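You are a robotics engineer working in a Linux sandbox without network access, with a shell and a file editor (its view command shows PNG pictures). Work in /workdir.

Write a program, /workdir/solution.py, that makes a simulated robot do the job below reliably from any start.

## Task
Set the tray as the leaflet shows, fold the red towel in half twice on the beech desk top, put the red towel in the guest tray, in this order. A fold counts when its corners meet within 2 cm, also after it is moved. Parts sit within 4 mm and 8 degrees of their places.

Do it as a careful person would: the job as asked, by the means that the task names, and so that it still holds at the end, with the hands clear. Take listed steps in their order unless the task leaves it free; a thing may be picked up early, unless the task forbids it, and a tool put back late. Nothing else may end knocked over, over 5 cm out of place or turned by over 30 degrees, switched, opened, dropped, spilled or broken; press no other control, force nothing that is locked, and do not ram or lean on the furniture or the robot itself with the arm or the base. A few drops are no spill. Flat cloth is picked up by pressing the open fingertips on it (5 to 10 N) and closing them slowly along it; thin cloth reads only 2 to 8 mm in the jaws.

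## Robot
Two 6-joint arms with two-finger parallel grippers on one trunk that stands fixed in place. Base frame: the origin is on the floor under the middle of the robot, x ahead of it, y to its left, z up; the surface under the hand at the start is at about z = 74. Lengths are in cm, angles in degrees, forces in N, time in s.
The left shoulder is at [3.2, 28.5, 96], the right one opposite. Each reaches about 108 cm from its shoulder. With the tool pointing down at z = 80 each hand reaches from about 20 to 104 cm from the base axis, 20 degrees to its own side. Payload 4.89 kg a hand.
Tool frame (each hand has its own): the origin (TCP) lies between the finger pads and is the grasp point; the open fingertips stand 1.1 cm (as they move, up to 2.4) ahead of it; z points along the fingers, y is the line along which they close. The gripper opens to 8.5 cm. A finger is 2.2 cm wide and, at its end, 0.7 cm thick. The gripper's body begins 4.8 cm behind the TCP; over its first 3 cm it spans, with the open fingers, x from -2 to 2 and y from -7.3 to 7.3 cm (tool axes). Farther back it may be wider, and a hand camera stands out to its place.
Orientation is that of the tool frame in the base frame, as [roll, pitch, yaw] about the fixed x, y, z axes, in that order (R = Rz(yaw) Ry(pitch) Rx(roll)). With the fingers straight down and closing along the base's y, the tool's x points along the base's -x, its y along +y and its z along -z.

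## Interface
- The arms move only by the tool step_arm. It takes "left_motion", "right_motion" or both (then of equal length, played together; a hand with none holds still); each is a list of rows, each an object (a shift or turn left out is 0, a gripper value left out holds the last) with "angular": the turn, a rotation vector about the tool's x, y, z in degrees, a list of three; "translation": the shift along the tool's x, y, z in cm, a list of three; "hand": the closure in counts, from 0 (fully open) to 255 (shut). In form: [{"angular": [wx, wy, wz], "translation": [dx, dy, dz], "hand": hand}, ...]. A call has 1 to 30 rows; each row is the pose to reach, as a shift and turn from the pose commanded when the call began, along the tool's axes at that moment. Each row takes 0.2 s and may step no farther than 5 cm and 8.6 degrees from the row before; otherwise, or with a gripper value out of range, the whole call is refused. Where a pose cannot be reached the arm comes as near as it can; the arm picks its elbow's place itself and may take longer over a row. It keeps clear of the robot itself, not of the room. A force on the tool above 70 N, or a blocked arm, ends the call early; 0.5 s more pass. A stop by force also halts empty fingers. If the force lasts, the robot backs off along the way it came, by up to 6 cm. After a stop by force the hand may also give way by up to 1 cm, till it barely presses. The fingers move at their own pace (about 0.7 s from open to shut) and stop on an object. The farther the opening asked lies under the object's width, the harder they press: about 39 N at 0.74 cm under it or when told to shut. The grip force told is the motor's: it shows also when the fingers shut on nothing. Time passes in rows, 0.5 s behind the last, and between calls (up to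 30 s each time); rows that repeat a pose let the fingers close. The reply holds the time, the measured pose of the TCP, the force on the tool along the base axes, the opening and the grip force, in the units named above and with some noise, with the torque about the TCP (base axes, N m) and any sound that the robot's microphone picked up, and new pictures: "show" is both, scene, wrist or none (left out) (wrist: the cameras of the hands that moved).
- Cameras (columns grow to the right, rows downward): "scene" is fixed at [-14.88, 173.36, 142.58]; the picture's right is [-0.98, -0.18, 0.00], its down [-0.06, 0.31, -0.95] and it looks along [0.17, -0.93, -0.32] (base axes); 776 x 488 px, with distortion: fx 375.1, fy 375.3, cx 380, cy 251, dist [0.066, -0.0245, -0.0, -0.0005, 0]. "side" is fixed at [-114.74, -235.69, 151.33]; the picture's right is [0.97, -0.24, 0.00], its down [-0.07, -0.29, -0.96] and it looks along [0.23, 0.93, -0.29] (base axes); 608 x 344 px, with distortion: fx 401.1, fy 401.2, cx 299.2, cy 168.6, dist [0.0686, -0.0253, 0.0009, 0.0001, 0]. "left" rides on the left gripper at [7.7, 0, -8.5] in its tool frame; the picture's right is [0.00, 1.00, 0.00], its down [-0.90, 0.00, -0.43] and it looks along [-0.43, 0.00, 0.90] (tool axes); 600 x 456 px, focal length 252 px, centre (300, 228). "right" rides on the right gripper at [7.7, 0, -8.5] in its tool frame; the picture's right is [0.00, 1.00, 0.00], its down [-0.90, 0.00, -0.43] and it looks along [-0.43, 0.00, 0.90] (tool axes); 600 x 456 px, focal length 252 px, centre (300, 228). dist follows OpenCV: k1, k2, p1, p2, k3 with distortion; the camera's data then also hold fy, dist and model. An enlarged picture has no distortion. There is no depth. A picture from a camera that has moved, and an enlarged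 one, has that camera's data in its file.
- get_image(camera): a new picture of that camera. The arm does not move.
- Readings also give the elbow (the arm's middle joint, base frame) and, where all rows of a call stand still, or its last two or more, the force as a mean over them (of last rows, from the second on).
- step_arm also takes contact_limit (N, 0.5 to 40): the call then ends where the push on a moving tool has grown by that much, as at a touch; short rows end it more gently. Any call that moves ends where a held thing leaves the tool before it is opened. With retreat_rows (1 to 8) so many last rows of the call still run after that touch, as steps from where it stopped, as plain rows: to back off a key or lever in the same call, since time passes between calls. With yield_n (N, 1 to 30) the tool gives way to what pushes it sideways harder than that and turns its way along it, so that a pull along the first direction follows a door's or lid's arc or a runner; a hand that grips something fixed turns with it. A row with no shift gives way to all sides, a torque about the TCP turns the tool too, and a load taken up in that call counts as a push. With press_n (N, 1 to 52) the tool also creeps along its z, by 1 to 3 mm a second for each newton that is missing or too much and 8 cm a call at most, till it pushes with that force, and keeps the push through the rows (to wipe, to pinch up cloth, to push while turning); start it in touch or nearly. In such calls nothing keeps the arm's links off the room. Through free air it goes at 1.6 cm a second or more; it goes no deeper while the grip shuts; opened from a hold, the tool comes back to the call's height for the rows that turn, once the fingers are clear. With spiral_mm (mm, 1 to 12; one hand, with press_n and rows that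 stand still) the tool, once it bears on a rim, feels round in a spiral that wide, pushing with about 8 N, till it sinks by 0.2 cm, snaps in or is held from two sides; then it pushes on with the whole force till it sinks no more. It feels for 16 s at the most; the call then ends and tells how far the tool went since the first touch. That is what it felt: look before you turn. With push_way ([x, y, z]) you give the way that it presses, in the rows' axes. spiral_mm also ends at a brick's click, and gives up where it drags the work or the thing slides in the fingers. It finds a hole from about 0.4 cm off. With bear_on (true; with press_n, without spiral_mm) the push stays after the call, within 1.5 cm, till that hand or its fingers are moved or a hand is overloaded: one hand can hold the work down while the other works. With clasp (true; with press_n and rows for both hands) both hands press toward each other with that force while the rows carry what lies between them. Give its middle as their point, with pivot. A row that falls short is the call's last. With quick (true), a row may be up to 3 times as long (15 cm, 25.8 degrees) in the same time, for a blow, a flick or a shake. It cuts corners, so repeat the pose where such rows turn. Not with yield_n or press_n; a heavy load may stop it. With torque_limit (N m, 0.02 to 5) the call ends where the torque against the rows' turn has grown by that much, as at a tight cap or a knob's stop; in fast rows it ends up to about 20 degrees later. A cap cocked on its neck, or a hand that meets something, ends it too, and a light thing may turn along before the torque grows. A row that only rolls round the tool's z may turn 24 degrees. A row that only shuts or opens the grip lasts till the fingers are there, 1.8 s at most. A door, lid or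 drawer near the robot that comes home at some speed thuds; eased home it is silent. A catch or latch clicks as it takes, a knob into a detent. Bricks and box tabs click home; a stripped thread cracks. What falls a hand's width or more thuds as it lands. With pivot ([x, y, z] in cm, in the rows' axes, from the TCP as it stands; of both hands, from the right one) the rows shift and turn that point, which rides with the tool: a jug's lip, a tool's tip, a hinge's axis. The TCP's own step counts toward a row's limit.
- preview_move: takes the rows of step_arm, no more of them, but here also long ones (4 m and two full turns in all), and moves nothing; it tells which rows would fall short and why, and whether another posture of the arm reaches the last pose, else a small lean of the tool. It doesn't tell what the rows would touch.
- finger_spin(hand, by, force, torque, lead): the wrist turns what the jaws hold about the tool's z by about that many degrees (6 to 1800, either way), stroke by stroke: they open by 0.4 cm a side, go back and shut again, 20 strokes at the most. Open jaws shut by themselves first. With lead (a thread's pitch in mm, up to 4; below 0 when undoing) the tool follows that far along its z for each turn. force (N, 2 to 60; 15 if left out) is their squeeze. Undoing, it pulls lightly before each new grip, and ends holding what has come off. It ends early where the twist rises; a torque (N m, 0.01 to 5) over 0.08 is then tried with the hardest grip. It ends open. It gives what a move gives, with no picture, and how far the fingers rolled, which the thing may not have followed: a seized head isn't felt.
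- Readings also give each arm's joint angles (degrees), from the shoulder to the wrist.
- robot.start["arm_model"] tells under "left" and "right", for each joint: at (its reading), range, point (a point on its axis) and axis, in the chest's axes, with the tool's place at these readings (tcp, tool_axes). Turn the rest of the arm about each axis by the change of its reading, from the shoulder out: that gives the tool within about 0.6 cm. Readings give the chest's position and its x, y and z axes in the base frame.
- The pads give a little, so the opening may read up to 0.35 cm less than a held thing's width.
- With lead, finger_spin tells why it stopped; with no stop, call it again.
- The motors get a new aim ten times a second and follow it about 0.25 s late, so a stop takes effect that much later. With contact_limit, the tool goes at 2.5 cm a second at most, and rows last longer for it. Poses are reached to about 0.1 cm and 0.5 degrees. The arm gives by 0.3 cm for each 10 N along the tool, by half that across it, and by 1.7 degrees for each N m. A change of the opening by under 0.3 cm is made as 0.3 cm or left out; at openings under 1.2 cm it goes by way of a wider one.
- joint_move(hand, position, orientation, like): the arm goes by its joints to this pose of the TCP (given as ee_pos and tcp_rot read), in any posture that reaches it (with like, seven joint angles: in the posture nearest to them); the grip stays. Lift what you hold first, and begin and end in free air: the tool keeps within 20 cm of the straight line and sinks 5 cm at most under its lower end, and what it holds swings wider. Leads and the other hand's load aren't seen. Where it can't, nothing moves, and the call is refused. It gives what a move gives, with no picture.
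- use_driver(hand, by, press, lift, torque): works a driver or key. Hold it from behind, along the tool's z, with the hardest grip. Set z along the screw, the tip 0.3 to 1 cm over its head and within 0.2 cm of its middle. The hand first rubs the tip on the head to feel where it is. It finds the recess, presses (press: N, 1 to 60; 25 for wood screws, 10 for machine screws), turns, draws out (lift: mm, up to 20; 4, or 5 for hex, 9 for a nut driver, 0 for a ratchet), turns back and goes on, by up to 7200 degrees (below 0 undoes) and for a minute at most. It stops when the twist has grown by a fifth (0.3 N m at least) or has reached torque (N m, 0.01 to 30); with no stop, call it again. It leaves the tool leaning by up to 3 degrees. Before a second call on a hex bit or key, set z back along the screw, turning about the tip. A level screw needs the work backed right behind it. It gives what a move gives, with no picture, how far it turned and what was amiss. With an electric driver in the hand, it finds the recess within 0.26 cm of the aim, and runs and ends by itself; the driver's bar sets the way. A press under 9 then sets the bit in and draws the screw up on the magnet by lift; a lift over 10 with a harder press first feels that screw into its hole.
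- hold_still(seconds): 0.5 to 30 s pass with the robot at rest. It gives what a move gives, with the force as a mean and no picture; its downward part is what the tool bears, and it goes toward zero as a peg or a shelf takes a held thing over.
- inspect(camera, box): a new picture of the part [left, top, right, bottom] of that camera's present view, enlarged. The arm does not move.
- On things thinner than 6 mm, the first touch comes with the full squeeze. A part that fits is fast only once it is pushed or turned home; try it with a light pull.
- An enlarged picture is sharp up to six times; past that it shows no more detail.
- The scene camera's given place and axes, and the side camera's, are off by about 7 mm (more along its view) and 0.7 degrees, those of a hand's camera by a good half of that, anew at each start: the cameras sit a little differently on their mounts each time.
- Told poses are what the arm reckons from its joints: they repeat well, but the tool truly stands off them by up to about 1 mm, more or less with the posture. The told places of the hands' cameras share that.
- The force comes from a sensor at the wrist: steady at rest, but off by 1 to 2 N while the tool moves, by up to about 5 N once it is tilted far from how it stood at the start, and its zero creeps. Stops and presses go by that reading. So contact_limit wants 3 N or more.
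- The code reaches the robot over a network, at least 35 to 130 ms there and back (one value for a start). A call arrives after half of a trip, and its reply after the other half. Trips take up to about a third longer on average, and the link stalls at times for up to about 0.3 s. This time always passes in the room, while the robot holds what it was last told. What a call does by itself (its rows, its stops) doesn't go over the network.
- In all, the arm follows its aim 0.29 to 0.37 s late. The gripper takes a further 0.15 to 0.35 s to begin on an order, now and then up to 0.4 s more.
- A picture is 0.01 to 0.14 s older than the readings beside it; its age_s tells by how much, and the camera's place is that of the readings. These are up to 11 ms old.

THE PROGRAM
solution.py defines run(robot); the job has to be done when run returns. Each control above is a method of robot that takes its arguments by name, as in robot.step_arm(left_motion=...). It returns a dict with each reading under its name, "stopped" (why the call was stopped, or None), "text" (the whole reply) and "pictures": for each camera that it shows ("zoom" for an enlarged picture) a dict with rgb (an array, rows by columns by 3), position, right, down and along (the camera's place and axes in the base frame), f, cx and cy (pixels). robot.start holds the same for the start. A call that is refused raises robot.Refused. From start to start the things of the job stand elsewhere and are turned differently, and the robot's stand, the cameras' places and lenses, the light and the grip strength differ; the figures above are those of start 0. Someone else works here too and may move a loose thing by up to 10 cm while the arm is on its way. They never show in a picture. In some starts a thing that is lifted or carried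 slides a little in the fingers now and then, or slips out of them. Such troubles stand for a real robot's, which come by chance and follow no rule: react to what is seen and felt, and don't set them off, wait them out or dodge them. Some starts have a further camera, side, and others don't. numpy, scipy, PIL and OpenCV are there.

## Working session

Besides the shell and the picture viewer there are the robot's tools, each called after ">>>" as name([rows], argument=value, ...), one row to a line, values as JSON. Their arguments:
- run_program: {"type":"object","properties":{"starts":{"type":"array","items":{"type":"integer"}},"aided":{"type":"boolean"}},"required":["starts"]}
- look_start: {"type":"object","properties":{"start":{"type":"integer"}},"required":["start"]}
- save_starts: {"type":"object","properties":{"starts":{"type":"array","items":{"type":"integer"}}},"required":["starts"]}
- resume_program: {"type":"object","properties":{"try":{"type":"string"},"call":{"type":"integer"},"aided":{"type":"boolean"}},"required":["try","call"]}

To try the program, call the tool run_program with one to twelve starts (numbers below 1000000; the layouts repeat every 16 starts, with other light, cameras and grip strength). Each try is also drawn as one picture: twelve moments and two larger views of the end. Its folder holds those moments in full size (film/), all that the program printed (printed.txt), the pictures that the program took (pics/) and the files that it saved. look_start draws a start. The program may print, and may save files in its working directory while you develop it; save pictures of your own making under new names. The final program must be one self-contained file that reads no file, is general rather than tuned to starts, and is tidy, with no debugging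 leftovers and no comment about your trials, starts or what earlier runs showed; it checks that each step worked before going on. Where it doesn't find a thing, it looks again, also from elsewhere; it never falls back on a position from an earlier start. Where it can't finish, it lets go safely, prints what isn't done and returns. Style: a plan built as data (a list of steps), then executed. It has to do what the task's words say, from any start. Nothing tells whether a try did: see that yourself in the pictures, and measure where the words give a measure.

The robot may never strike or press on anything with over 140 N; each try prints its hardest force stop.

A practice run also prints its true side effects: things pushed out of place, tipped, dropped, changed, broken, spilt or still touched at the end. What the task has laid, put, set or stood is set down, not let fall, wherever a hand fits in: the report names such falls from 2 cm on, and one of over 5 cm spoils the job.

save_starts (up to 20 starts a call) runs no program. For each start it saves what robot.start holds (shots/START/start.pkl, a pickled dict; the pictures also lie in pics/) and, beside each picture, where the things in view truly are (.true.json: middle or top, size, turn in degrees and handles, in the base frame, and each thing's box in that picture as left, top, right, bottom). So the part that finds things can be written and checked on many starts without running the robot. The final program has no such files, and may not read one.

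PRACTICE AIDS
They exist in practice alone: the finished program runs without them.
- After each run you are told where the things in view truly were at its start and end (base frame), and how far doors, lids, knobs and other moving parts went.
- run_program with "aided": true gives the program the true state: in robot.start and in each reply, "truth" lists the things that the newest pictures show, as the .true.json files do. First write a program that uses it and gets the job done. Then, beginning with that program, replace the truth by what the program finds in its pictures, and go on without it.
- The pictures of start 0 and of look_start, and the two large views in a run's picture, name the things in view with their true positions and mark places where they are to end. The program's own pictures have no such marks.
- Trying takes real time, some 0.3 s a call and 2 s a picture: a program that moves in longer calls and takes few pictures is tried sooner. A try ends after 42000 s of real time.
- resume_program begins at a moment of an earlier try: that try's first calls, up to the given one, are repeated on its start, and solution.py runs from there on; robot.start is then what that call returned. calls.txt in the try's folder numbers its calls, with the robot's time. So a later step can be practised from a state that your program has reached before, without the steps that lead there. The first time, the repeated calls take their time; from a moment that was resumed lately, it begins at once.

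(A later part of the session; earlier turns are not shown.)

```bash
cd /workdir && wc -l src/*.py && ls dev runs | head -150
```

```text
   27 src/a_head.py
  195 src/b_motion.py
  312 src/c_vision.py
  139 src/d_bench.py
  299 src/e_tray.py
  165 src/f_cloth.py
  599 src/g_towel.py
   74 src/h_plan.py
 1810 total
dev:
__pycache__
base.py
c1.py
common.py
common_old.py
debug.py
e_all.py
e_f1.py
e_f2.py
e_lay.py
e_pose.py
e_prev.py
e_prev2.py
e_prev3.py
e_s.py
e_survey.py
e_t1.py
e_t2.py
e_tip.py
e_tip2.py
e_tmp.py
e_tray.py
e_x.py
f1.py
g_towel_013.py.txt
ik.py
lib.py
log.sh
mock.py
old
p.py
pics.py
poses_1.pkl
poses_2.pkl
poses_3.pkl
poses_4.pkl
prof.py
rep.sh
rep2.sh
sh2.py
sh3.py
sh4.py
sheet.py
short.sh
story.py
t1.py
t10.py
t11.py
t12.py
t13.py
t14.py
t15.py
t16.py
t17.py
t18.py
t2.py
t20.py
t21.py
t3.py
t30.py
t31.py
t4.py
t40.py
t41.py
t42.py
t5.py
t6.py
t7.py
t8.py
t9.py
util.py
zooms.py

runs:
002_start0
003_start0
004_start0
005_start1
005_start14
005_start15
005_start2
005_start3
005_start5
005_start6
005_start9
006_start0
006_start14
006_start15
006_start2
006_start5
006_start6
007_start17
007_start19
007_start20
007_start23
007_start24
007_start26
008_start16
008_start18
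008_start21
008_start22
008_start27
008_start29
009_start18
010_start18
011_start18
012_start18
013_start33
013_start37
013_start38
013_start42
013_start46
013_start47
014_start1
014_start6
015_start48
015_start49
015_start50
015_start51
015_start54
015_start63
016_start63
017_start63
018_start63
019_start63
020_start63
021_start63
022_start63
023_start63
024_start63
025_start63
026_start63
027_start63
028_start63
029_start63
030_start63
031_start63
032_start48
032_start49
032_start50
032_start51
032_start54
032_start63
033_start52
033_start53
033_start55
033_start56
033_start57
033_start58
```

```bash
cd /workdir && cat src/g_towel.py
```

```text
# ---------------------------------------------------------------- handling the towel

PINCH_FORCE = 7.0
UPRIGHT = np.zeros(2)
ROLL = {"left": -90.0, "right": 90.0}
OVERHANG = 2.6
LEAST_READING = {1: 0.06, 2: 0.18, 4: 0.35}  # of the jaws' opening, shut on so many layers


def other_hand(hand):
    return HANDS[1 - HANDS.index(hand)]


def work_centre(bench):
    """The middle of the free desk top beside the tray."""
    return np.array([bench.front + 17.0, max(bench.places[BIG_RING][1] + 41.0, 6.0)])


def fingertips(bench, hand):
    pose = bench.arms.pose(hand)
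    return (pose[:3] + tip_length(0.0) * axes_of(pose)[:, 2])[:2]


def hand_at(bench, hand, xy, height, yaw):
    return bench.arms.reaching(hand, xy, bench.desk + height, yaw)


def hands_at(bench, grips, height, opening=0.0):
    """Poses for grips {hand: (place, yaw, lean)}.  A hand that stands close behind the other leans back from it."""
    poses, far = {}, None
    for hand in sorted(grips, key=lambda hand: -grips[hand][0][0]):
        xy, yaw, lean = grips[hand]
        if far:
            way = grips[far][0] - xy
            needed = poses[far][4:] @ unit(way) + 15.0 - 1.5 * (np.linalg.norm(way) - 15.0)
            lean = lean + max(needed, 0.0) * ramp(unit(way)[0], 0.0, 0.5) * unit(way)
        poses[hand], far = bench.arms.reaching(hand, xy, bench.desk + height, yaw, opening, lean), hand
    return poses


def along_path(stations):
    return {hand: [poses[hand] for poses in stations] for hand in stations[0]}


def see_towel(bench, hand, xy, height=0.3):
    """Look down on the towel with one hand, the other out of the way; if need be from other places."""
    for hand, place in ((hand, xy), ("left", (75.0, 32.0)), ("right", (75.0, -32.0)), ("left", (64.0, 0.0))):
        for _ in range(2):
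            above, other = bench.within_reach(hand, pose_at(place, bench.desk + 38.0)), other_hand(hand)
            bench.go_both({hand: [bench.raised(hand, 14.0), above], other: [bench.raised(other, 14.0), bench.parked(other)]},
                          opening=OPEN, show="wrist")
            bench.cloth = Cloth(bench, bench.shown(hand), height)
            snapshot(bench, hand, bench.cloth)
            if bench.cloth.is_whole():
                return bench.cloth
            if bench.cloth.share < 0.02:
                break
            place = bench.cloth.points.mean(axis=0)
    raise Trouble("the towel is not to be seen")


def holds_cloth(bench, hand, layers=1):
    return LEAST_READING[layers] < bench.arms.opening(hand) < 1.8


def check_pinch(bench, hands):
    for hand in hands:
        if not holds_cloth(bench, hand):
            raise Trouble(f"the towel is not in the {hand} hand")


def bear(bench, hands, force, **options):
    """Press the fingertips down till they bear with about this force."""
    for _ in range(4):
        bench.arms.rest(hands, 4, press_n=force, **options)
        if min(bench.arms.force(hand)[2] for hand in hands) > 0.6 * force:
            return
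    raise Trouble("the fingers do not bear on the towel")


def touch(bench, grips, opening, force=PINCH_FORCE, **options):
    """Press the open fingertips on the cloth, if it still lies as last seen.  Grips are {hand: (place, yaw, lean)}."""
    bench.go_both(along_path([hands_at(bench, grips, height, opening) for height in (12.0, 0.9)]), opening=opening, show="wrist")
    for hand, (xy, _, _) in grips.items():
        close = Cloth(bench, bench.shown(hand))
        changed = (close.mask != bench.cloth.mask)[close.seen & bench.cloth.seen & within(xy, 10.0)]
        note('   touch', hand, np.round(xy, 1), 'changed %.2f' % np.mean(changed))
        if changed.sum() > 0.35 * len(changed):
            raise Trouble("the towel has been moved")
    bear(bench, list(grips), force, **options)


def pinch(bench, grips, opening):
    """Gather the cloth between the fingertips into a ridge, and raise it a little."""
    arms, hands = bench.arms, list(grips)
    touch(bench, grips, opening)
    if arms.grip(hands, *np.linspace(opening, 1.3, int(opening))[1:], 0.0, press_n=PINCH_FORCE):
        arms.grip(hands, 1.3, 0.0, press_n=PINCH_FORCE)
    carry(bench, {hand: [shifted(arms.pose(hand), z=3.0)] for hand in hands}, step=2.0)
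    note('   pinched', [bench.arms.opening(hand) for hand in hands])


def corner_grip(corner, depth, yaw_near=0.0):
    """The grip across a corner, with the yaw nearest to the one given."""
    return corner.tip + depth * corner.inward, yaw_near + wrap(bearing(corner.inward) - yaw_near, 180.0), UPRIGHT


def carry(bench, paths, step=2.5):
    bench.go_both(paths, step=step, show="wrist")
    check_pinch(bench, paths)


def lift(bench, hands, height=9.0):
    """Raise the open hands.  The robot may stop once for each, where the cloth comes off its fingertips."""
    paths = {hand: [bench.within_reach(hand, shifted(bench.arms.pose(hand), z=height))] for hand in hands}
    if all(bench.arms.move(paths, step=3.0) for _ in hands):
        bench.go_both(paths, step=3.0)


def let_go(bench, hands, opening=4.5):
    bench.arms.grip(hands, opening / 2, opening)
    lift(bench, hands)


def lay_on_desk(bench, hand):
    """Bring the towel that hangs from this hand over the free desk top, and lay it down there."""
    arms, centre = bench.arms, work_centre(bench)
    yaw = np.clip(arms.pose(hand)[3], -90.0, 90.0)
    way = ((centre, 40.0), (centre + 10.0 * SIDE[hand] * LEFT, 2.5))
    arms.move({hand: [bench.raised(hand, 30.0)] + [hand_at(bench, hand, xy, height, yaw) for xy, height in way]}, step=3.0)
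    let_go(bench, [hand])


def level(bench, xy, height, way, lean=75.0, roll=90.0):
    """A pose with the fingers pointing nearly level along this way, one above the other."""
    return tip_pose(xy, bench.desk + height, 0.0, bearing(way) + roll, lean * way)


def opened(pose, opening):
    """The pose at which the lower fingertip stands where it does with the jaws shut at the pose given."""
    _, jaws, along = axes_of(pose).T
    shift = (tip_length(0.0) - tip_length(opening)) * along + np.sign(jaws[2]) * jaws * opening / 2
    return shifted(pose, shift[:2], shift[2])


def pitched(bench, hand, xy, height, way, pitch, toward):
    """The pose of a hand that pointed level along a way, once the direction "toward" has dipped by this angle."""
    axes = swing(-pitch * toward) @ axes_of(level(bench, xy, 0.0, way, 90.0, ROLL[hand]))
    return pose_of(np.append(xy, bench.desk + height) - tip_length(0.0) * axes[:, 2], axes, ROLL[hand])


def clamp(bench, places, layers):
    """Take the layers that jut out over the desk's edge flat between the jaws.  Places are {hand: (place, way)}.  Returns where."""
    arms = bench.arms

    def before_edge(xy, way, distance):
        return xy + way * (bench.front - distance - FINGER_WIDTH / 2 * abs(way[1]) - xy[0]) / way[0]

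    def poses(distance, height, opening, lean=73.0):
        return {hand: opened(level(bench, before_edge(xy, way, distance), height, way, lean, ROLL[hand]), opening)
                for hand, (xy, way) in places.items()}

    bench.go_both(along_path([poses(7.0, 15.0, 5.5, 50.0), poses(5.5, -2.1, 5.5)]), opening=5.5)
    bench.go_both(along_path([poses(0.45, -2.1, 5.5)]), step=2.0, show="wrist")
    bench.go_both(along_path([poses(0.8, -0.4, 5.5)]), step=0.7, show="wrist")
    arms.grip_moving(poses(0.5, -0.2, 1.3), 5.5, 1.3)
    arms.grip(list(places), 1.3, 0.0, show="wrist")
    note('   clamped', [arms.opening(hand) for hand in places])
    if max(np.linalg.norm(arms.force(hand)) for hand in places) > 12.0:
        raise Trouble("the jaws have caught the desk")
    if not all(holds_cloth(bench, hand, layers) for hand in places):
        bench.farther = min(bench.farther + 0.7, 1.4)
        raise Trouble("the jaws did not close on all layers of the towel")
    bench.farther = 0.0
    return {hand: before_edge(*place, 0.5) for hand, place in places.items()}


def unclamp(bench, hands):
    """Open the jaws upward and draw the lower fingers level out from under the cloth."""
    poses = {hand: opened(bench.arms.pose(hand), 3.5) for hand in hands}
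    bench.arms.grip_moving(poses, 0.9, 3.5, show="wrist")
    back = {hand: -unit(axes_of(pose)[:2, 2]) for hand, pose in poses.items()}
    bench.go_both({hand: [shifted(poses[hand], out * back[hand], z) for out, z in ((2.8, 0.0), (4.5, 2.5), (6.0, 11.0))] for hand in hands},
                  step=1.5, show="wrist")


class Line:
    """The towel hanging between both hands, as from a clothes line."""

    def __init__(self, bench, leans=None):
        left, right = (fingertips(bench, hand) for hand in HANDS)
        self.bench, self.leans = bench, leans or dict.fromkeys(HANDS, UPRIGHT)
        self.middle, self.width, self.angle = (left + right) / 2, gap(left, right), 90.0 + wrap(bearing(left - right) - 90.0)
        self.twists = {hand: bench.arms.pose(hand)[3] - self.angle for hand in HANDS}
        self.height = 3.0

    def _poses(self, middle, height, angle):
        half = heading(angle) * self.width / 2
        return hands_at(self.bench, {hand: (middle + SIDE[hand] * half, angle + self.twists[hand], self.leans[hand]) for hand in HANDS}, height)

    def go(self, *way, angle=90.0):
        """Carry it through these places (its middle, its height), turned so that it runs at this angle toward the left hand."""
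        states = [np.array([*self.middle, self.height, self.angle])]
        for middle, height in way:
            count = int(abs(angle - states[-1][3]) / 15.0) + 1
            states += list(np.linspace(states[-1], [*middle, height, angle], count + 1)[1:])
        carry(self.bench, along_path([self._poses(state[:2], *state[2:]) for state in states[1:]]))
        (self.middle, self.height), self.angle = way[-1], angle

    def stretch(self, most):
        """Draw the hands apart till the cloth pulls, and keep a width that just holds it straight."""
        arms, more = self.bench.arms, heading(self.angle) * (most - self.width) / 2
        arms.move({hand: [shifted(arms.pose(hand), SIDE[hand] * more)] for hand in HANDS}, step=0.5, contact_limit=3.0)
        check_pinch(self.bench, HANDS)
        self.width = gap(*(fingertips(self.bench, hand) for hand in HANDS)) - 0.7
        note('   stretched to %.1f' % (self.width + 0.7))


# ---------------------------------------------------------------- spreading the towel

FLAT = np.array([TOWEL_SHORT, TOWEL_LONG])
CORNER_DEPTH = 2.6


def pick_corner(bench, hand):
    """The most pointed corner that has room for the hand and lies within its reach."""
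    cloth = bench.cloth
    free = bare_wood([cloth.view], bench.desk) | ~cloth.seen | ndimage.binary_dilation(cloth.mask, disc(1.5))
    things = GRID[~ndimage.binary_closing(free, disc(1.0), border_value=1) & (GRID[..., 0] > bench.front + 3.0)]
    middle = cloth.points.mean(axis=0)

    def cost(corner):
        xy, yaw, _ = corner_grip(corner, 3.0)
        room = np.linalg.norm(things - xy, axis=1).min(initial=10.0)
        reach = min(bench.arms.spare_reach(hand, tip_pose(xy, bench.desk, 0.0, yaw)), xy[0] - bench.front - 1.0)
        evenness = cloth.weave(xy, 5.0)[1]
        tried = bench.pinched is not None and gap(corner.tip, bench.pinched) < 8.0
        return corner.angle + 120.0 * tried - 3.0 * gap(corner.tip, middle) - 80.0 * evenness - 12.0 * room - 15.0 * min(reach, 2.0)

    farthest = cloth.points[np.argmax(np.linalg.norm(cloth.points - middle, axis=1))]
    return min(cloth.corners() or [cloth.corner_at(farthest)], key=cost)


def fetch(bench):
    """Bring the towel over from the right hand's side of the desk."""
    pinch(bench, {"right": (bench.cloth.points.mean(axis=0), 0.0, UPRIGHT)}, 5.0)
    bench.folded = False
    lay_on_desk(bench, "right")


def trail(bench):
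    """Lift the towel by a corner with the left hand and draw it out lengthwise on the desk.

    A folded towel is pinched well inside its open corner: there only the uppermost layer comes along.
    """
    (x, y), cloth = work_centre(bench), bench.cloth
    corner = cloth.corner_at(cloth.near_corners()[1]) if bench.folded else pick_corner(bench, "left")
    grip = corner_grip(corner, 6.5 if bench.folded else 2.8)
    pinch(bench, {"left": grip}, 4.8)
    bench.folded = False
    turned = -90.0 if heading(grip[1]) @ corner.inward > 0 else 90.0
    way = (((x - 2.0, y + 6.0), 45.0), ((x - 2.0, y - 24.0), 45.0), ((x - 1.0, y - 14.0), 39.0), ((x, y + 26.0), 2.5))
    carry(bench, {"left": [hand_at(bench, "left", bench.cloth.points.mean(axis=0), 26.0, grip[1])]
                  + [hand_at(bench, "left", place, height, turned) for place, height in way]}, step=3.3)


def lay_diagonal(bench):
    """Take the far end of the trailed towel too, and lay it down creased along its diagonal."""
    x, y = work_centre(bench)
    cloth = bench.cloth = Cloth(bench, bench.view_from("right", (x, y - 8.0), 36.0))
    snapshot(bench, "right", cloth)
    lengths = np.linalg.norm(cloth.points - fingertips(bench, "left"), axis=1)
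    if lengths.max(initial=0.0) < 24.0:
        raise Trouble("the towel is still bunched up")
    pinch(bench, {"right": corner_grip(cloth.corner_at(cloth.points[np.argmax(lengths)], 6.0), 3.0, 90.0)}, 6.0)
    line = Line(bench)
    line.width, line.twists = line.width - 1.0, {"left": bench.arms.pose("left")[3] - 90.0, "right": 0.0}
    line.go(((x, y), 12.0), ((x - 4.0, y), 27.0))
    line.stretch(44.0)
    comb(line, 5.0, 27.0, 1.2)
    bench.pinched = fingertips(bench, "left")
    let_go(bench, HANDS)


def comb(line, lower, reach, height):
    """Lay the hanging towel down away from the robot.  Its tail is drawn over the desk's edge, which leaves it flat."""
    (_, y), front = work_centre(line.bench), line.bench.front
    line.go(((front - 5.0, y), 28.0))
    line.go(((front - 3.0, y), 22.5 - lower), ((front + 12.0, y), 10.0 - lower / 2), ((front + reach, y), height))


def lay_flat(bench, corners):
    """Lift a long edge by its left and right corner till the towel hangs open, and lay it down with that edge leading."""
    (left, right), (x, y) = corners, work_centre(bench)
    normal = across(left.tip - right.tip)
    outward = np.sign(normal[0] * (normal @ (left.tip - bench.cloth.points.mean(axis=0))))
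    yaws = {hand: 45.0 * SIDE[hand] * outward for hand in HANDS}
    pinch(bench, {hand: corner_grip(corner, CORNER_DEPTH, 0.8 * yaws[hand]) for hand, corner in zip(HANDS, corners)}, 2 * CORNER_DEPTH)
    line = Line(bench)
    line.width, line.twists = min(line.width, 31.0), {hand: yaws[hand] - 90.0 for hand in HANDS}
    line.go(((x, y), 14.0), ((x - 8.0 * outward, y), 28.0))
    line.stretch(38.0)
    comb(line, 0.0, 27.0, 1.0)
    let_go(bench, HANDS, 2 * CORNER_DEPTH)


def lies_open(bench):
    """Whether the towel lies spread out with a straight long edge toward the robot."""
    cloth = bench.cloth
    if cloth.share < 0.62:
        return False
    left, right = cloth.near_corners()
    middle, along = (left + right) / 2, unit(left - right)
    bow = cloth.span(-across(along), along, middle @ along - 6.0, middle @ along + 6.0)[0] + middle @ across(along)
    ahead, aside = middle - (bench.front, work_centre(bench)[1])
    note('   open? share %.2f' % cloth.share, left.round(1), right.round(1), 'length %.1f bow %.1f' % (gap(left, right), bow), round(cloth.box.skew, 1))
    return (abs(gap(left, right) - TOWEL_LONG) < 2.5 and abs(bow) < 3.0 and abs(bearing(along) - 90.0) < 15.0
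            and abs(cloth.box.skew) < 15.0 and -3.0 < ahead < 14.0 and abs(aside) < 12.0)


def spread_towel(bench):
    """Open the towel out, each time from the edge that lies best."""
    lays = 0
    see_towel(bench, "left", bench.cloth.box.centre if bench.cloth else work_centre(bench) + 18.0 * LEFT)
    for _ in range(7):
        if lies_open(bench):
            return
        corners = lays < 2 and not bench.folded and bench.cloth.free_edge()
        lays = lays + 1 if corners else 0
        if corners:
            lay_flat(bench, corners)
        elif bench.cloth.box.centre[1] < work_centre(bench)[1] - 18.0:
            fetch(bench)
        else:
            trail(bench)
            lay_diagonal(bench)
        see_towel(bench, "left", work_centre(bench), 0.2)


def jut_edge(bench):
    """Press on the towel behind its near corners and push these out over the desk's edge.  Returns where they are then."""
    corners = dict(zip(HANDS, bench.cloth.near_corners()))
    edge = corners["left"] - corners["right"]
    yaw, half = bearing(edge) - 90.0, np.linalg.norm(edge) / 2 + 0.1
    ends = {hand: np.array([bench.front - OVERHANG - bench.farther, work_centre(bench)[1] + SIDE[hand] * half]) for hand in HANDS}
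    inset = {hand: np.array([4.7 + bench.farther, -3.4 * SIDE[hand]]) for hand in HANDS}
    touch(bench, {hand: (turned(corners[hand] + inset[hand], corners[hand], yaw), yaw, UPRIGHT) for hand in HANDS}, 4.0)
    bench.go_both({hand: [pose_at(ends[hand] + inset[hand], bench.arms.pose(hand)[2])] for hand in HANDS}, step=1.0, press_n=6.0, show="wrist")
    lift(bench, HANDS)
    return ends


def turn_over(bench):
    """Take the near corners flat in the jaws, which leaves no crease in them, and lay the towel down by them."""
    arms, ways = bench.arms, {hand: heading(18.0 * SIDE[hand]) for hand in HANDS}
    grips = clamp(bench, {hand: (corner - 1.6 * SIDE[hand] * LEFT, ways[hand]) for hand, corner in jut_edge(bench).items()}, 1)
    rise = ((1.5, 5.0, 25.0), (6.0, 15.0, 50.0), (8.0, 28.0, 80.0))
    carry(bench, {hand: [pitched(bench, hand, grips[hand] + out * AHEAD, height, ways[hand], pitch, AHEAD) for out, height, pitch in rise]
                  for hand in HANDS})
    line = Line(bench, {hand: arms.pose(hand)[4:] for hand in HANDS})
    line.height, line.width = 28.0, line.width - 0.5
    line.stretch(line.width + 5.0)
    comb(line, 0.0, 27.5, 0.4)
    arms.grip_moving({hand: shifted(arms.pose(hand), 1.25 * AHEAD, 0.2) for hand in HANDS}, 0.9, 2.5, show="wrist")
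    bench.go_both({hand: [bench.within_reach(hand, shifted(arms.pose(hand), 2.2 * AHEAD, z)) for z in (0.0, 8.0)] for hand in HANDS}, step=1.5, show="wrist")
    see_towel(bench, "left", work_centre(bench), 0.2)


def sweep(bench, corner):
    """Brush outward over a corner, just clear of the cloth, which opens a flap that is turned up."""
    hand = "left" if corner.tip[1] > bench.cloth.box.centre[1] else "right"
    yaw, other = wrap(bearing(corner.inward) + 90.0, 180.0), other_hand(hand)
    above, *way = (bench.arms.reaching(hand, corner.tip + depth * corner.inward, bench.desk + height, yaw)
                   for depth, height in ((8.0, 10.0), (7.5, 0.5), (-1.5, 0.5), (-2.5, 3.0)))
    bench.go_both({hand: [bench.raised(hand, 14.0), above], other: [bench.raised(other, 14.0), bench.parked(other)]}, opening=1.5)
    bench.arms.move({hand: way}, step=1.5, show="wrist")
    lift(bench, [hand])


def lies_flat(bench):
    note('   flat? share %.2f' % bench.cloth.share, bench.cloth.box.size.round(1))
    return lies_open(bench) and np.abs(bench.cloth.box.size - FLAT).max() < 1.5 and not bench.cloth.turned_corners()


def smooth_towel(bench):
    """Turn the towel over, and brush its corners open, till none is turned in any more."""
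    for _ in range(3):
        turn_over(bench)
        flaps = bench.cloth.turned_corners() if lies_open(bench) else []
        for corner in flaps:
            sweep(bench, corner)
        if flaps:
            see_towel(bench, "left", bench.cloth.box.centre, 0.2)
        if lies_flat(bench) or not lies_open(bench):
            return


# ---------------------------------------------------------------- folding the towel

HALVED = np.array([TOWEL_SHORT, 19.5])
QUARTERED = np.array([13.5, 19.6])
COMPARTMENT = np.array([24.4, 19.8])
JUT = 2.6  # how far several layers are to jut out over the desk's edge


def crease_ends(cloth, inset):
    """The near and the far end of the line that halves the towel between its left and its right edge."""
    away, left = cloth.box.axes
    ends = []
    for side in (-1.0, 1.0):
        middle = cloth.beside(1, side, 1.5, 4.5).mean()
        ends.append(middle * left + (cloth.span(side * away, left, middle - 2.5, middle + 2.5)[1] - inset) * side * away)
    return ends


def lay_aside(line, end):
    line.go((end + (3.5, -27.0), 21.0), angle=0.0)
    way = (((3.5, -25.0), 18.5), ((3.5, -13.0), 10.5), ((3.5, -8.0), 4.5), ((-0.3, -3.0), 1.5), ((0.0, 0.0), 0.7))
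    line.go(*((end + offset, height) for offset, height in way), angle=0.0)


def fold_once(bench):
    """Lift the towel by its middle line, so that its halves hang side by side, and lay it down toward the left.

    Its near end is drawn out over the desk's edge, where the jaws can get under it.
    """
    cloth = bench.cloth
    near, far = crease_ends(cloth, 1.6)
    yaw, middle = bearing(far - near), cloth.box.centre @ cloth.box.axes[0]
    bench.stripe = cloth.stripe_near(middle, cloth.box.axes[0], cloth.mask) - middle
    pinch(bench, {"left": (far, yaw, UPRIGHT), "right": (near, yaw, UPRIGHT)}, 5.0)
    line = Line(bench)
    line.width -= 0.3
    line.go((line.middle, TOWEL_LONG / 2), angle=line.angle)
    line.stretch(line.width + 4.0)
    end = np.array([bench.front - JUT + TOWEL_SHORT / 2, work_centre(bench)[1] + 9.0])
    lay_aside(line, end)
    let_go(bench, HANDS, 4.0)
    bench.folded = True
    see_towel(bench, "right", end - 9.0 * LEFT, 0.4)


def lies_folded(cloth, size, slack):
    """Whether an even layer lies uppermost, and the outline is this large along each of its edges."""
    sizes = np.array([[np.ptp(cloth.beside(axis, side)) for axis in (0, 1)] for side in (1.0, -1.0)])
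    note('   folded? share %.3f' % cloth.share, cloth.box.centre.round(1), cloth.box.size.round(1), round(cloth.box.skew, 1), sizes.T.ravel().round(1), 'even %.2f' % cloth.weave(cloth.box.centre, 25.0)[1])
    return np.abs(sizes - size).max() < slack and cloth.weave(cloth.box.centre, 25.0)[1] > 0.43


def is_halved(bench):
    return lies_folded(bench.cloth, HALVED, 1.5)


def slide(bench, xy, crest, shift, turn, height):
    """Press on the crest of a crease, which ties the layers together, and slide and turn the towel by it.

    The cloth gives a little before it follows, so the hand goes that much farther.
    """
    note('   slide', xy.round(1), np.round(shift, 1), round(turn, 1))
    centre = turned(bench.cloth.box.centre, xy, turn) + shift
    touch(bench, {"right": (xy, wrap(bearing(crest) + 45.0, 180.0) + 45.0, UPRIGHT)}, 7.5)
    pose = bench.arms.pose("right")
    bench.go("right", pose_at(pose[:2] + shift + 0.6 * unit(shift), pose[2], pose[3] + turn + 5.0 * np.sign(turn), pose[4:]), step=0.8, press_n=6.0)
    see_towel(bench, "right", centre, height)


def near_end(bench):
    """The left and the right corner of the halved towel's near end.  That end droops, so it is reckoned from the stripes."""
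    cloth, corners = bench.cloth, {}
    (away, left), ahead = cloth.box.axes, GRID[..., 0] - bench.front
    for hand, edge in zip(HANDS, cloth.beside(1, -1.0, 3.0, 7.0)[::-1]):
        region = (np.abs(GRID @ left - edge) < 5.0) & (ahead > 0.0) & (ahead < 14.0)
        middle = cloth.stripe_near(cloth.beside(0, SIDE[hand], 2.0, 6.0)[1] - TOWEL_SHORT / 2 + bench.stripe, away, region) - bench.stripe
        corners[hand] = (middle - TOWEL_SHORT / 2) * away + edge * left
    return corners


def jut_end(bench):
    """See to it that the halved towel's near end juts out as far as the jaws need.  Returns its corners."""
    for slides in itertools.count():
        corners, box = near_end(bench), bench.cloth.box
        missing = np.array([corner[0] - bench.front + JUT + bench.farther for corner in corners.values()])
        note('   overhang', (JUT + bench.farther - missing).round(2))
        if -0.7 < missing.min() and missing.max() < 0.6:
            return corners
        if slides == 3:
            raise Trouble("the towel's end does not jut out over the desk's edge")
        turn = np.degrees((missing[0] - missing[1]) / HALVED[1]) * (np.ptp(missing) > 0.7)
        slide(bench, box.corner((1.0, 1.0), (13.0, 2.0)), box.axes[0], -(missing[0] if turn else missing.mean()) * AHEAD, turn, 0.4)


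def seen_tail(bench, hand, guess):
    """Where the corner of the towel's tail lies on this hand's side, as its camera shows it from above the fold."""
    cloth, ahead = Cloth(bench, bench.shown(hand), 0.4), GRID[..., 0] - bench.front
    edge = SIDE[hand] * cloth.span(SIDE[hand] * LEFT, AHEAD, bench.front, bench.front + 3.0)[1]
    region = (np.abs(GRID[..., 1] - edge) < 4.5) & (ahead > 0.0) & (ahead < 8.5)
    middle = cloth.stripe_near(guess[0] + TOWEL_SHORT / 2 - bench.stripe, AHEAD, region) + bench.stripe
    return np.array([middle - TOWEL_SHORT / 2, edge])


def fold_twice(bench):
    """Take the near end in the jaws, let the far end swing under and out over the desk's edge, and lay the near end on it."""
    corners = jut_end(bench)
    away, left = bench.cloth.box.axes
    grips = clamp(bench, {hand: (corners[hand] - inset * SIDE[hand] * left, away) for hand, inset in zip(HANDS, (2.2, 1.6))}, 2)
    holds = {hand: bench.cloth.box.axes @ (grips[hand] - corners[hand]) for hand in HANDS}
    half = (corners["left"] - corners["right"]) @ left / 2 - 0.1
    ends = {hand: np.array([bench.front - JUT, work_centre(bench)[1] - 3.0 + SIDE[hand] * half]) for hand in HANDS}

    def station(out, height, pitch, slope):
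        """The corners so far out from where they are to lie and so high, the cloth leaving them at this slope under the way ahead."""
        return {hand: pitched(bench, hand, ends[hand] + (out + depth * heading(slope)[0], aside), height - depth * heading(slope)[1], AHEAD, pitch, AHEAD)
                for hand, (depth, aside) in holds.items()}

    def go(*stations, step=2.5):
        carry(bench, along_path([station(*state) for state in stations]), step=step)

    carry(bench, {hand: [pitched(bench, hand, grips[hand] + out * away, height, away, pitch, away)
                         for out, height, pitch in ((1.5, 5.0, 25.0), (6.0, 15.0, 50.0))] for hand in HANDS})
    drawn = TOWEL_SHORT - 0.8
    for _ in range(3):
        go((8.0, 30.5, 80.0, 90.0), (-2.5, 30.5, 80.0, 90.0))
        go((0.0, 24.5, 80.0, 90.0), (16.0, 11.5, 80.0, 143.0), (drawn, 1.5, 90.0, 180.0))
        go((22.5, 7.5, 88.0, 135.0), (13.5, 11.0, 80.0, 90.0))
        tails = {hand: seen_tail(bench, hand, ends[hand]) for hand in HANDS}
        missing = tails["right"][0] - ends["right"][0]
        note('   tails', [(tails[hand] - ends[hand]).round(2) for hand in HANDS])
        if abs(missing) < 0.6:
            break
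        drawn -= missing
    ends = {hand: np.array([tails[hand][0], ends[hand][1] + tails["right"][1] - ends["right"][1]]) for hand in HANDS}
    go((5.0, 7.5, 60.0, 45.0), (1.5, 2.8, 45.0, 0.0), (0.0, 1.3, 45.0, 0.0), step=1.5)
    unclamp(bench, HANDS)
    see_towel(bench, "right", ends["right"] + (7.0, 8.0), 0.8)


def is_quartered(bench):
    return lies_folded(bench.cloth, QUARTERED, 1.7)


# ---------------------------------------------------------------- laying the towel in the tray

def find_tray(bench):
    """The middle of the tray's towel compartment, as the last view of the towel shows it."""
    view, grid = bench.cloth.view, plane(WORK_X, WORK_Y, bench.desk + 1.8)
    guess = bench.rings() - 18.1 * AHEAD
    dark = np.where(view.sees(grid), 1.0 - sample(view.colour("wood"), view.project(grid)), 0.5).astype(np.float32)
    x, y = np.meshgrid(np.arange(-60, 61) * CELL, np.arange(-60, 61) * CELL, indexing="ij")
    outside = np.maximum(-x - 12.85, np.abs(y) - 10.5)
    kernel = np.where((np.abs(outside) < 1.3) & (x < 10.0), -np.sign(outside), 0.0)
    score = cv2.filter2D(dark, -1, (kernel / np.sum(kernel > 0)).astype(np.float32)) * within(guess, 12.0)
    centre = GRID[np.unravel_index(np.argmax(score), score.shape)]
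    note('   tray', centre, 'guess', guess.round(1), 'score %.2f' % score.max())
    if score.max() < 0.5:
        bench.cloth.view = bench.view_from("right", guess, 38.0)
        return None
    for shape in RINGS + PARTS:
        bench.places[shape] = bench.places[shape] + np.append(centre - guess, 0.0)
    return centre


def see_tray(bench):
    for _ in range(2):
        centre = find_tray(bench)
        if centre is not None:
            return centre
    raise Trouble("the tray is not to be seen")


def stow_towel(bench):
    """Take all four corners in the jaws, so that they stay together, and lay the towel down lengthwise in the tray."""
    box, tray = bench.cloth.box, see_tray(bench)
    stack = np.array([bench.front - 0.9, bench.cloth.near_corners()[1][1] + 1.8])
    start = clamp(bench, {"right": (stack, heading(box.skew + SLANT))}, 4)["right"]
    lever = box.axes @ (box.corner((1.0, -1.0), QUARTERED * (0.5, 0.5)) - start)
    end = tray + across(lever)
    hang = unit(lever) @ (lever + QUARTERED / 2) + 0.5

    def pose(xy, out, height, pitch, turn):
        toward = heading(bearing(lever) + turn)
        return bench.within_reach("right", pitched(bench, "right", xy + out * toward, height, heading(SLANT + turn), pitch, toward))

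    rise = ((1.5, 5.0, 25.0), (6.0, 13.0, 45.0), (9.0, hang + 3.0, 70.0))
    descent = ((hang - 1.0, hang + 0.5, 70.0), (hang - 7.5, hang - 5.0, 64.0), (8.0, 10.5, 56.0), (3.0, 4.8, 50.0), (0.0, 1.6, 50.0))
    carry(bench, {"right": [pose(start, *state, box.skew) for state in rise] + [pose(end, hang - 1.0, hang + 3.5, 70.0, -90.0)]})
    carry(bench, {"right": [pose(end, *state, -90.0) for state in descent]}, step=2.0)
    unclamp(bench, ["right"])
    see_towel(bench, "right", tray, 1.3)


SLANT = 20.0


def is_stowed(bench):
    reach = np.abs(bench.cloth.points - see_tray(bench)).max(axis=0)
    note('   stowed?', reach)
    return lies_folded(bench.cloth, QUARTERED[::-1], 4.5) and np.all(reach < COMPARTMENT / 2 + 0.8)
```

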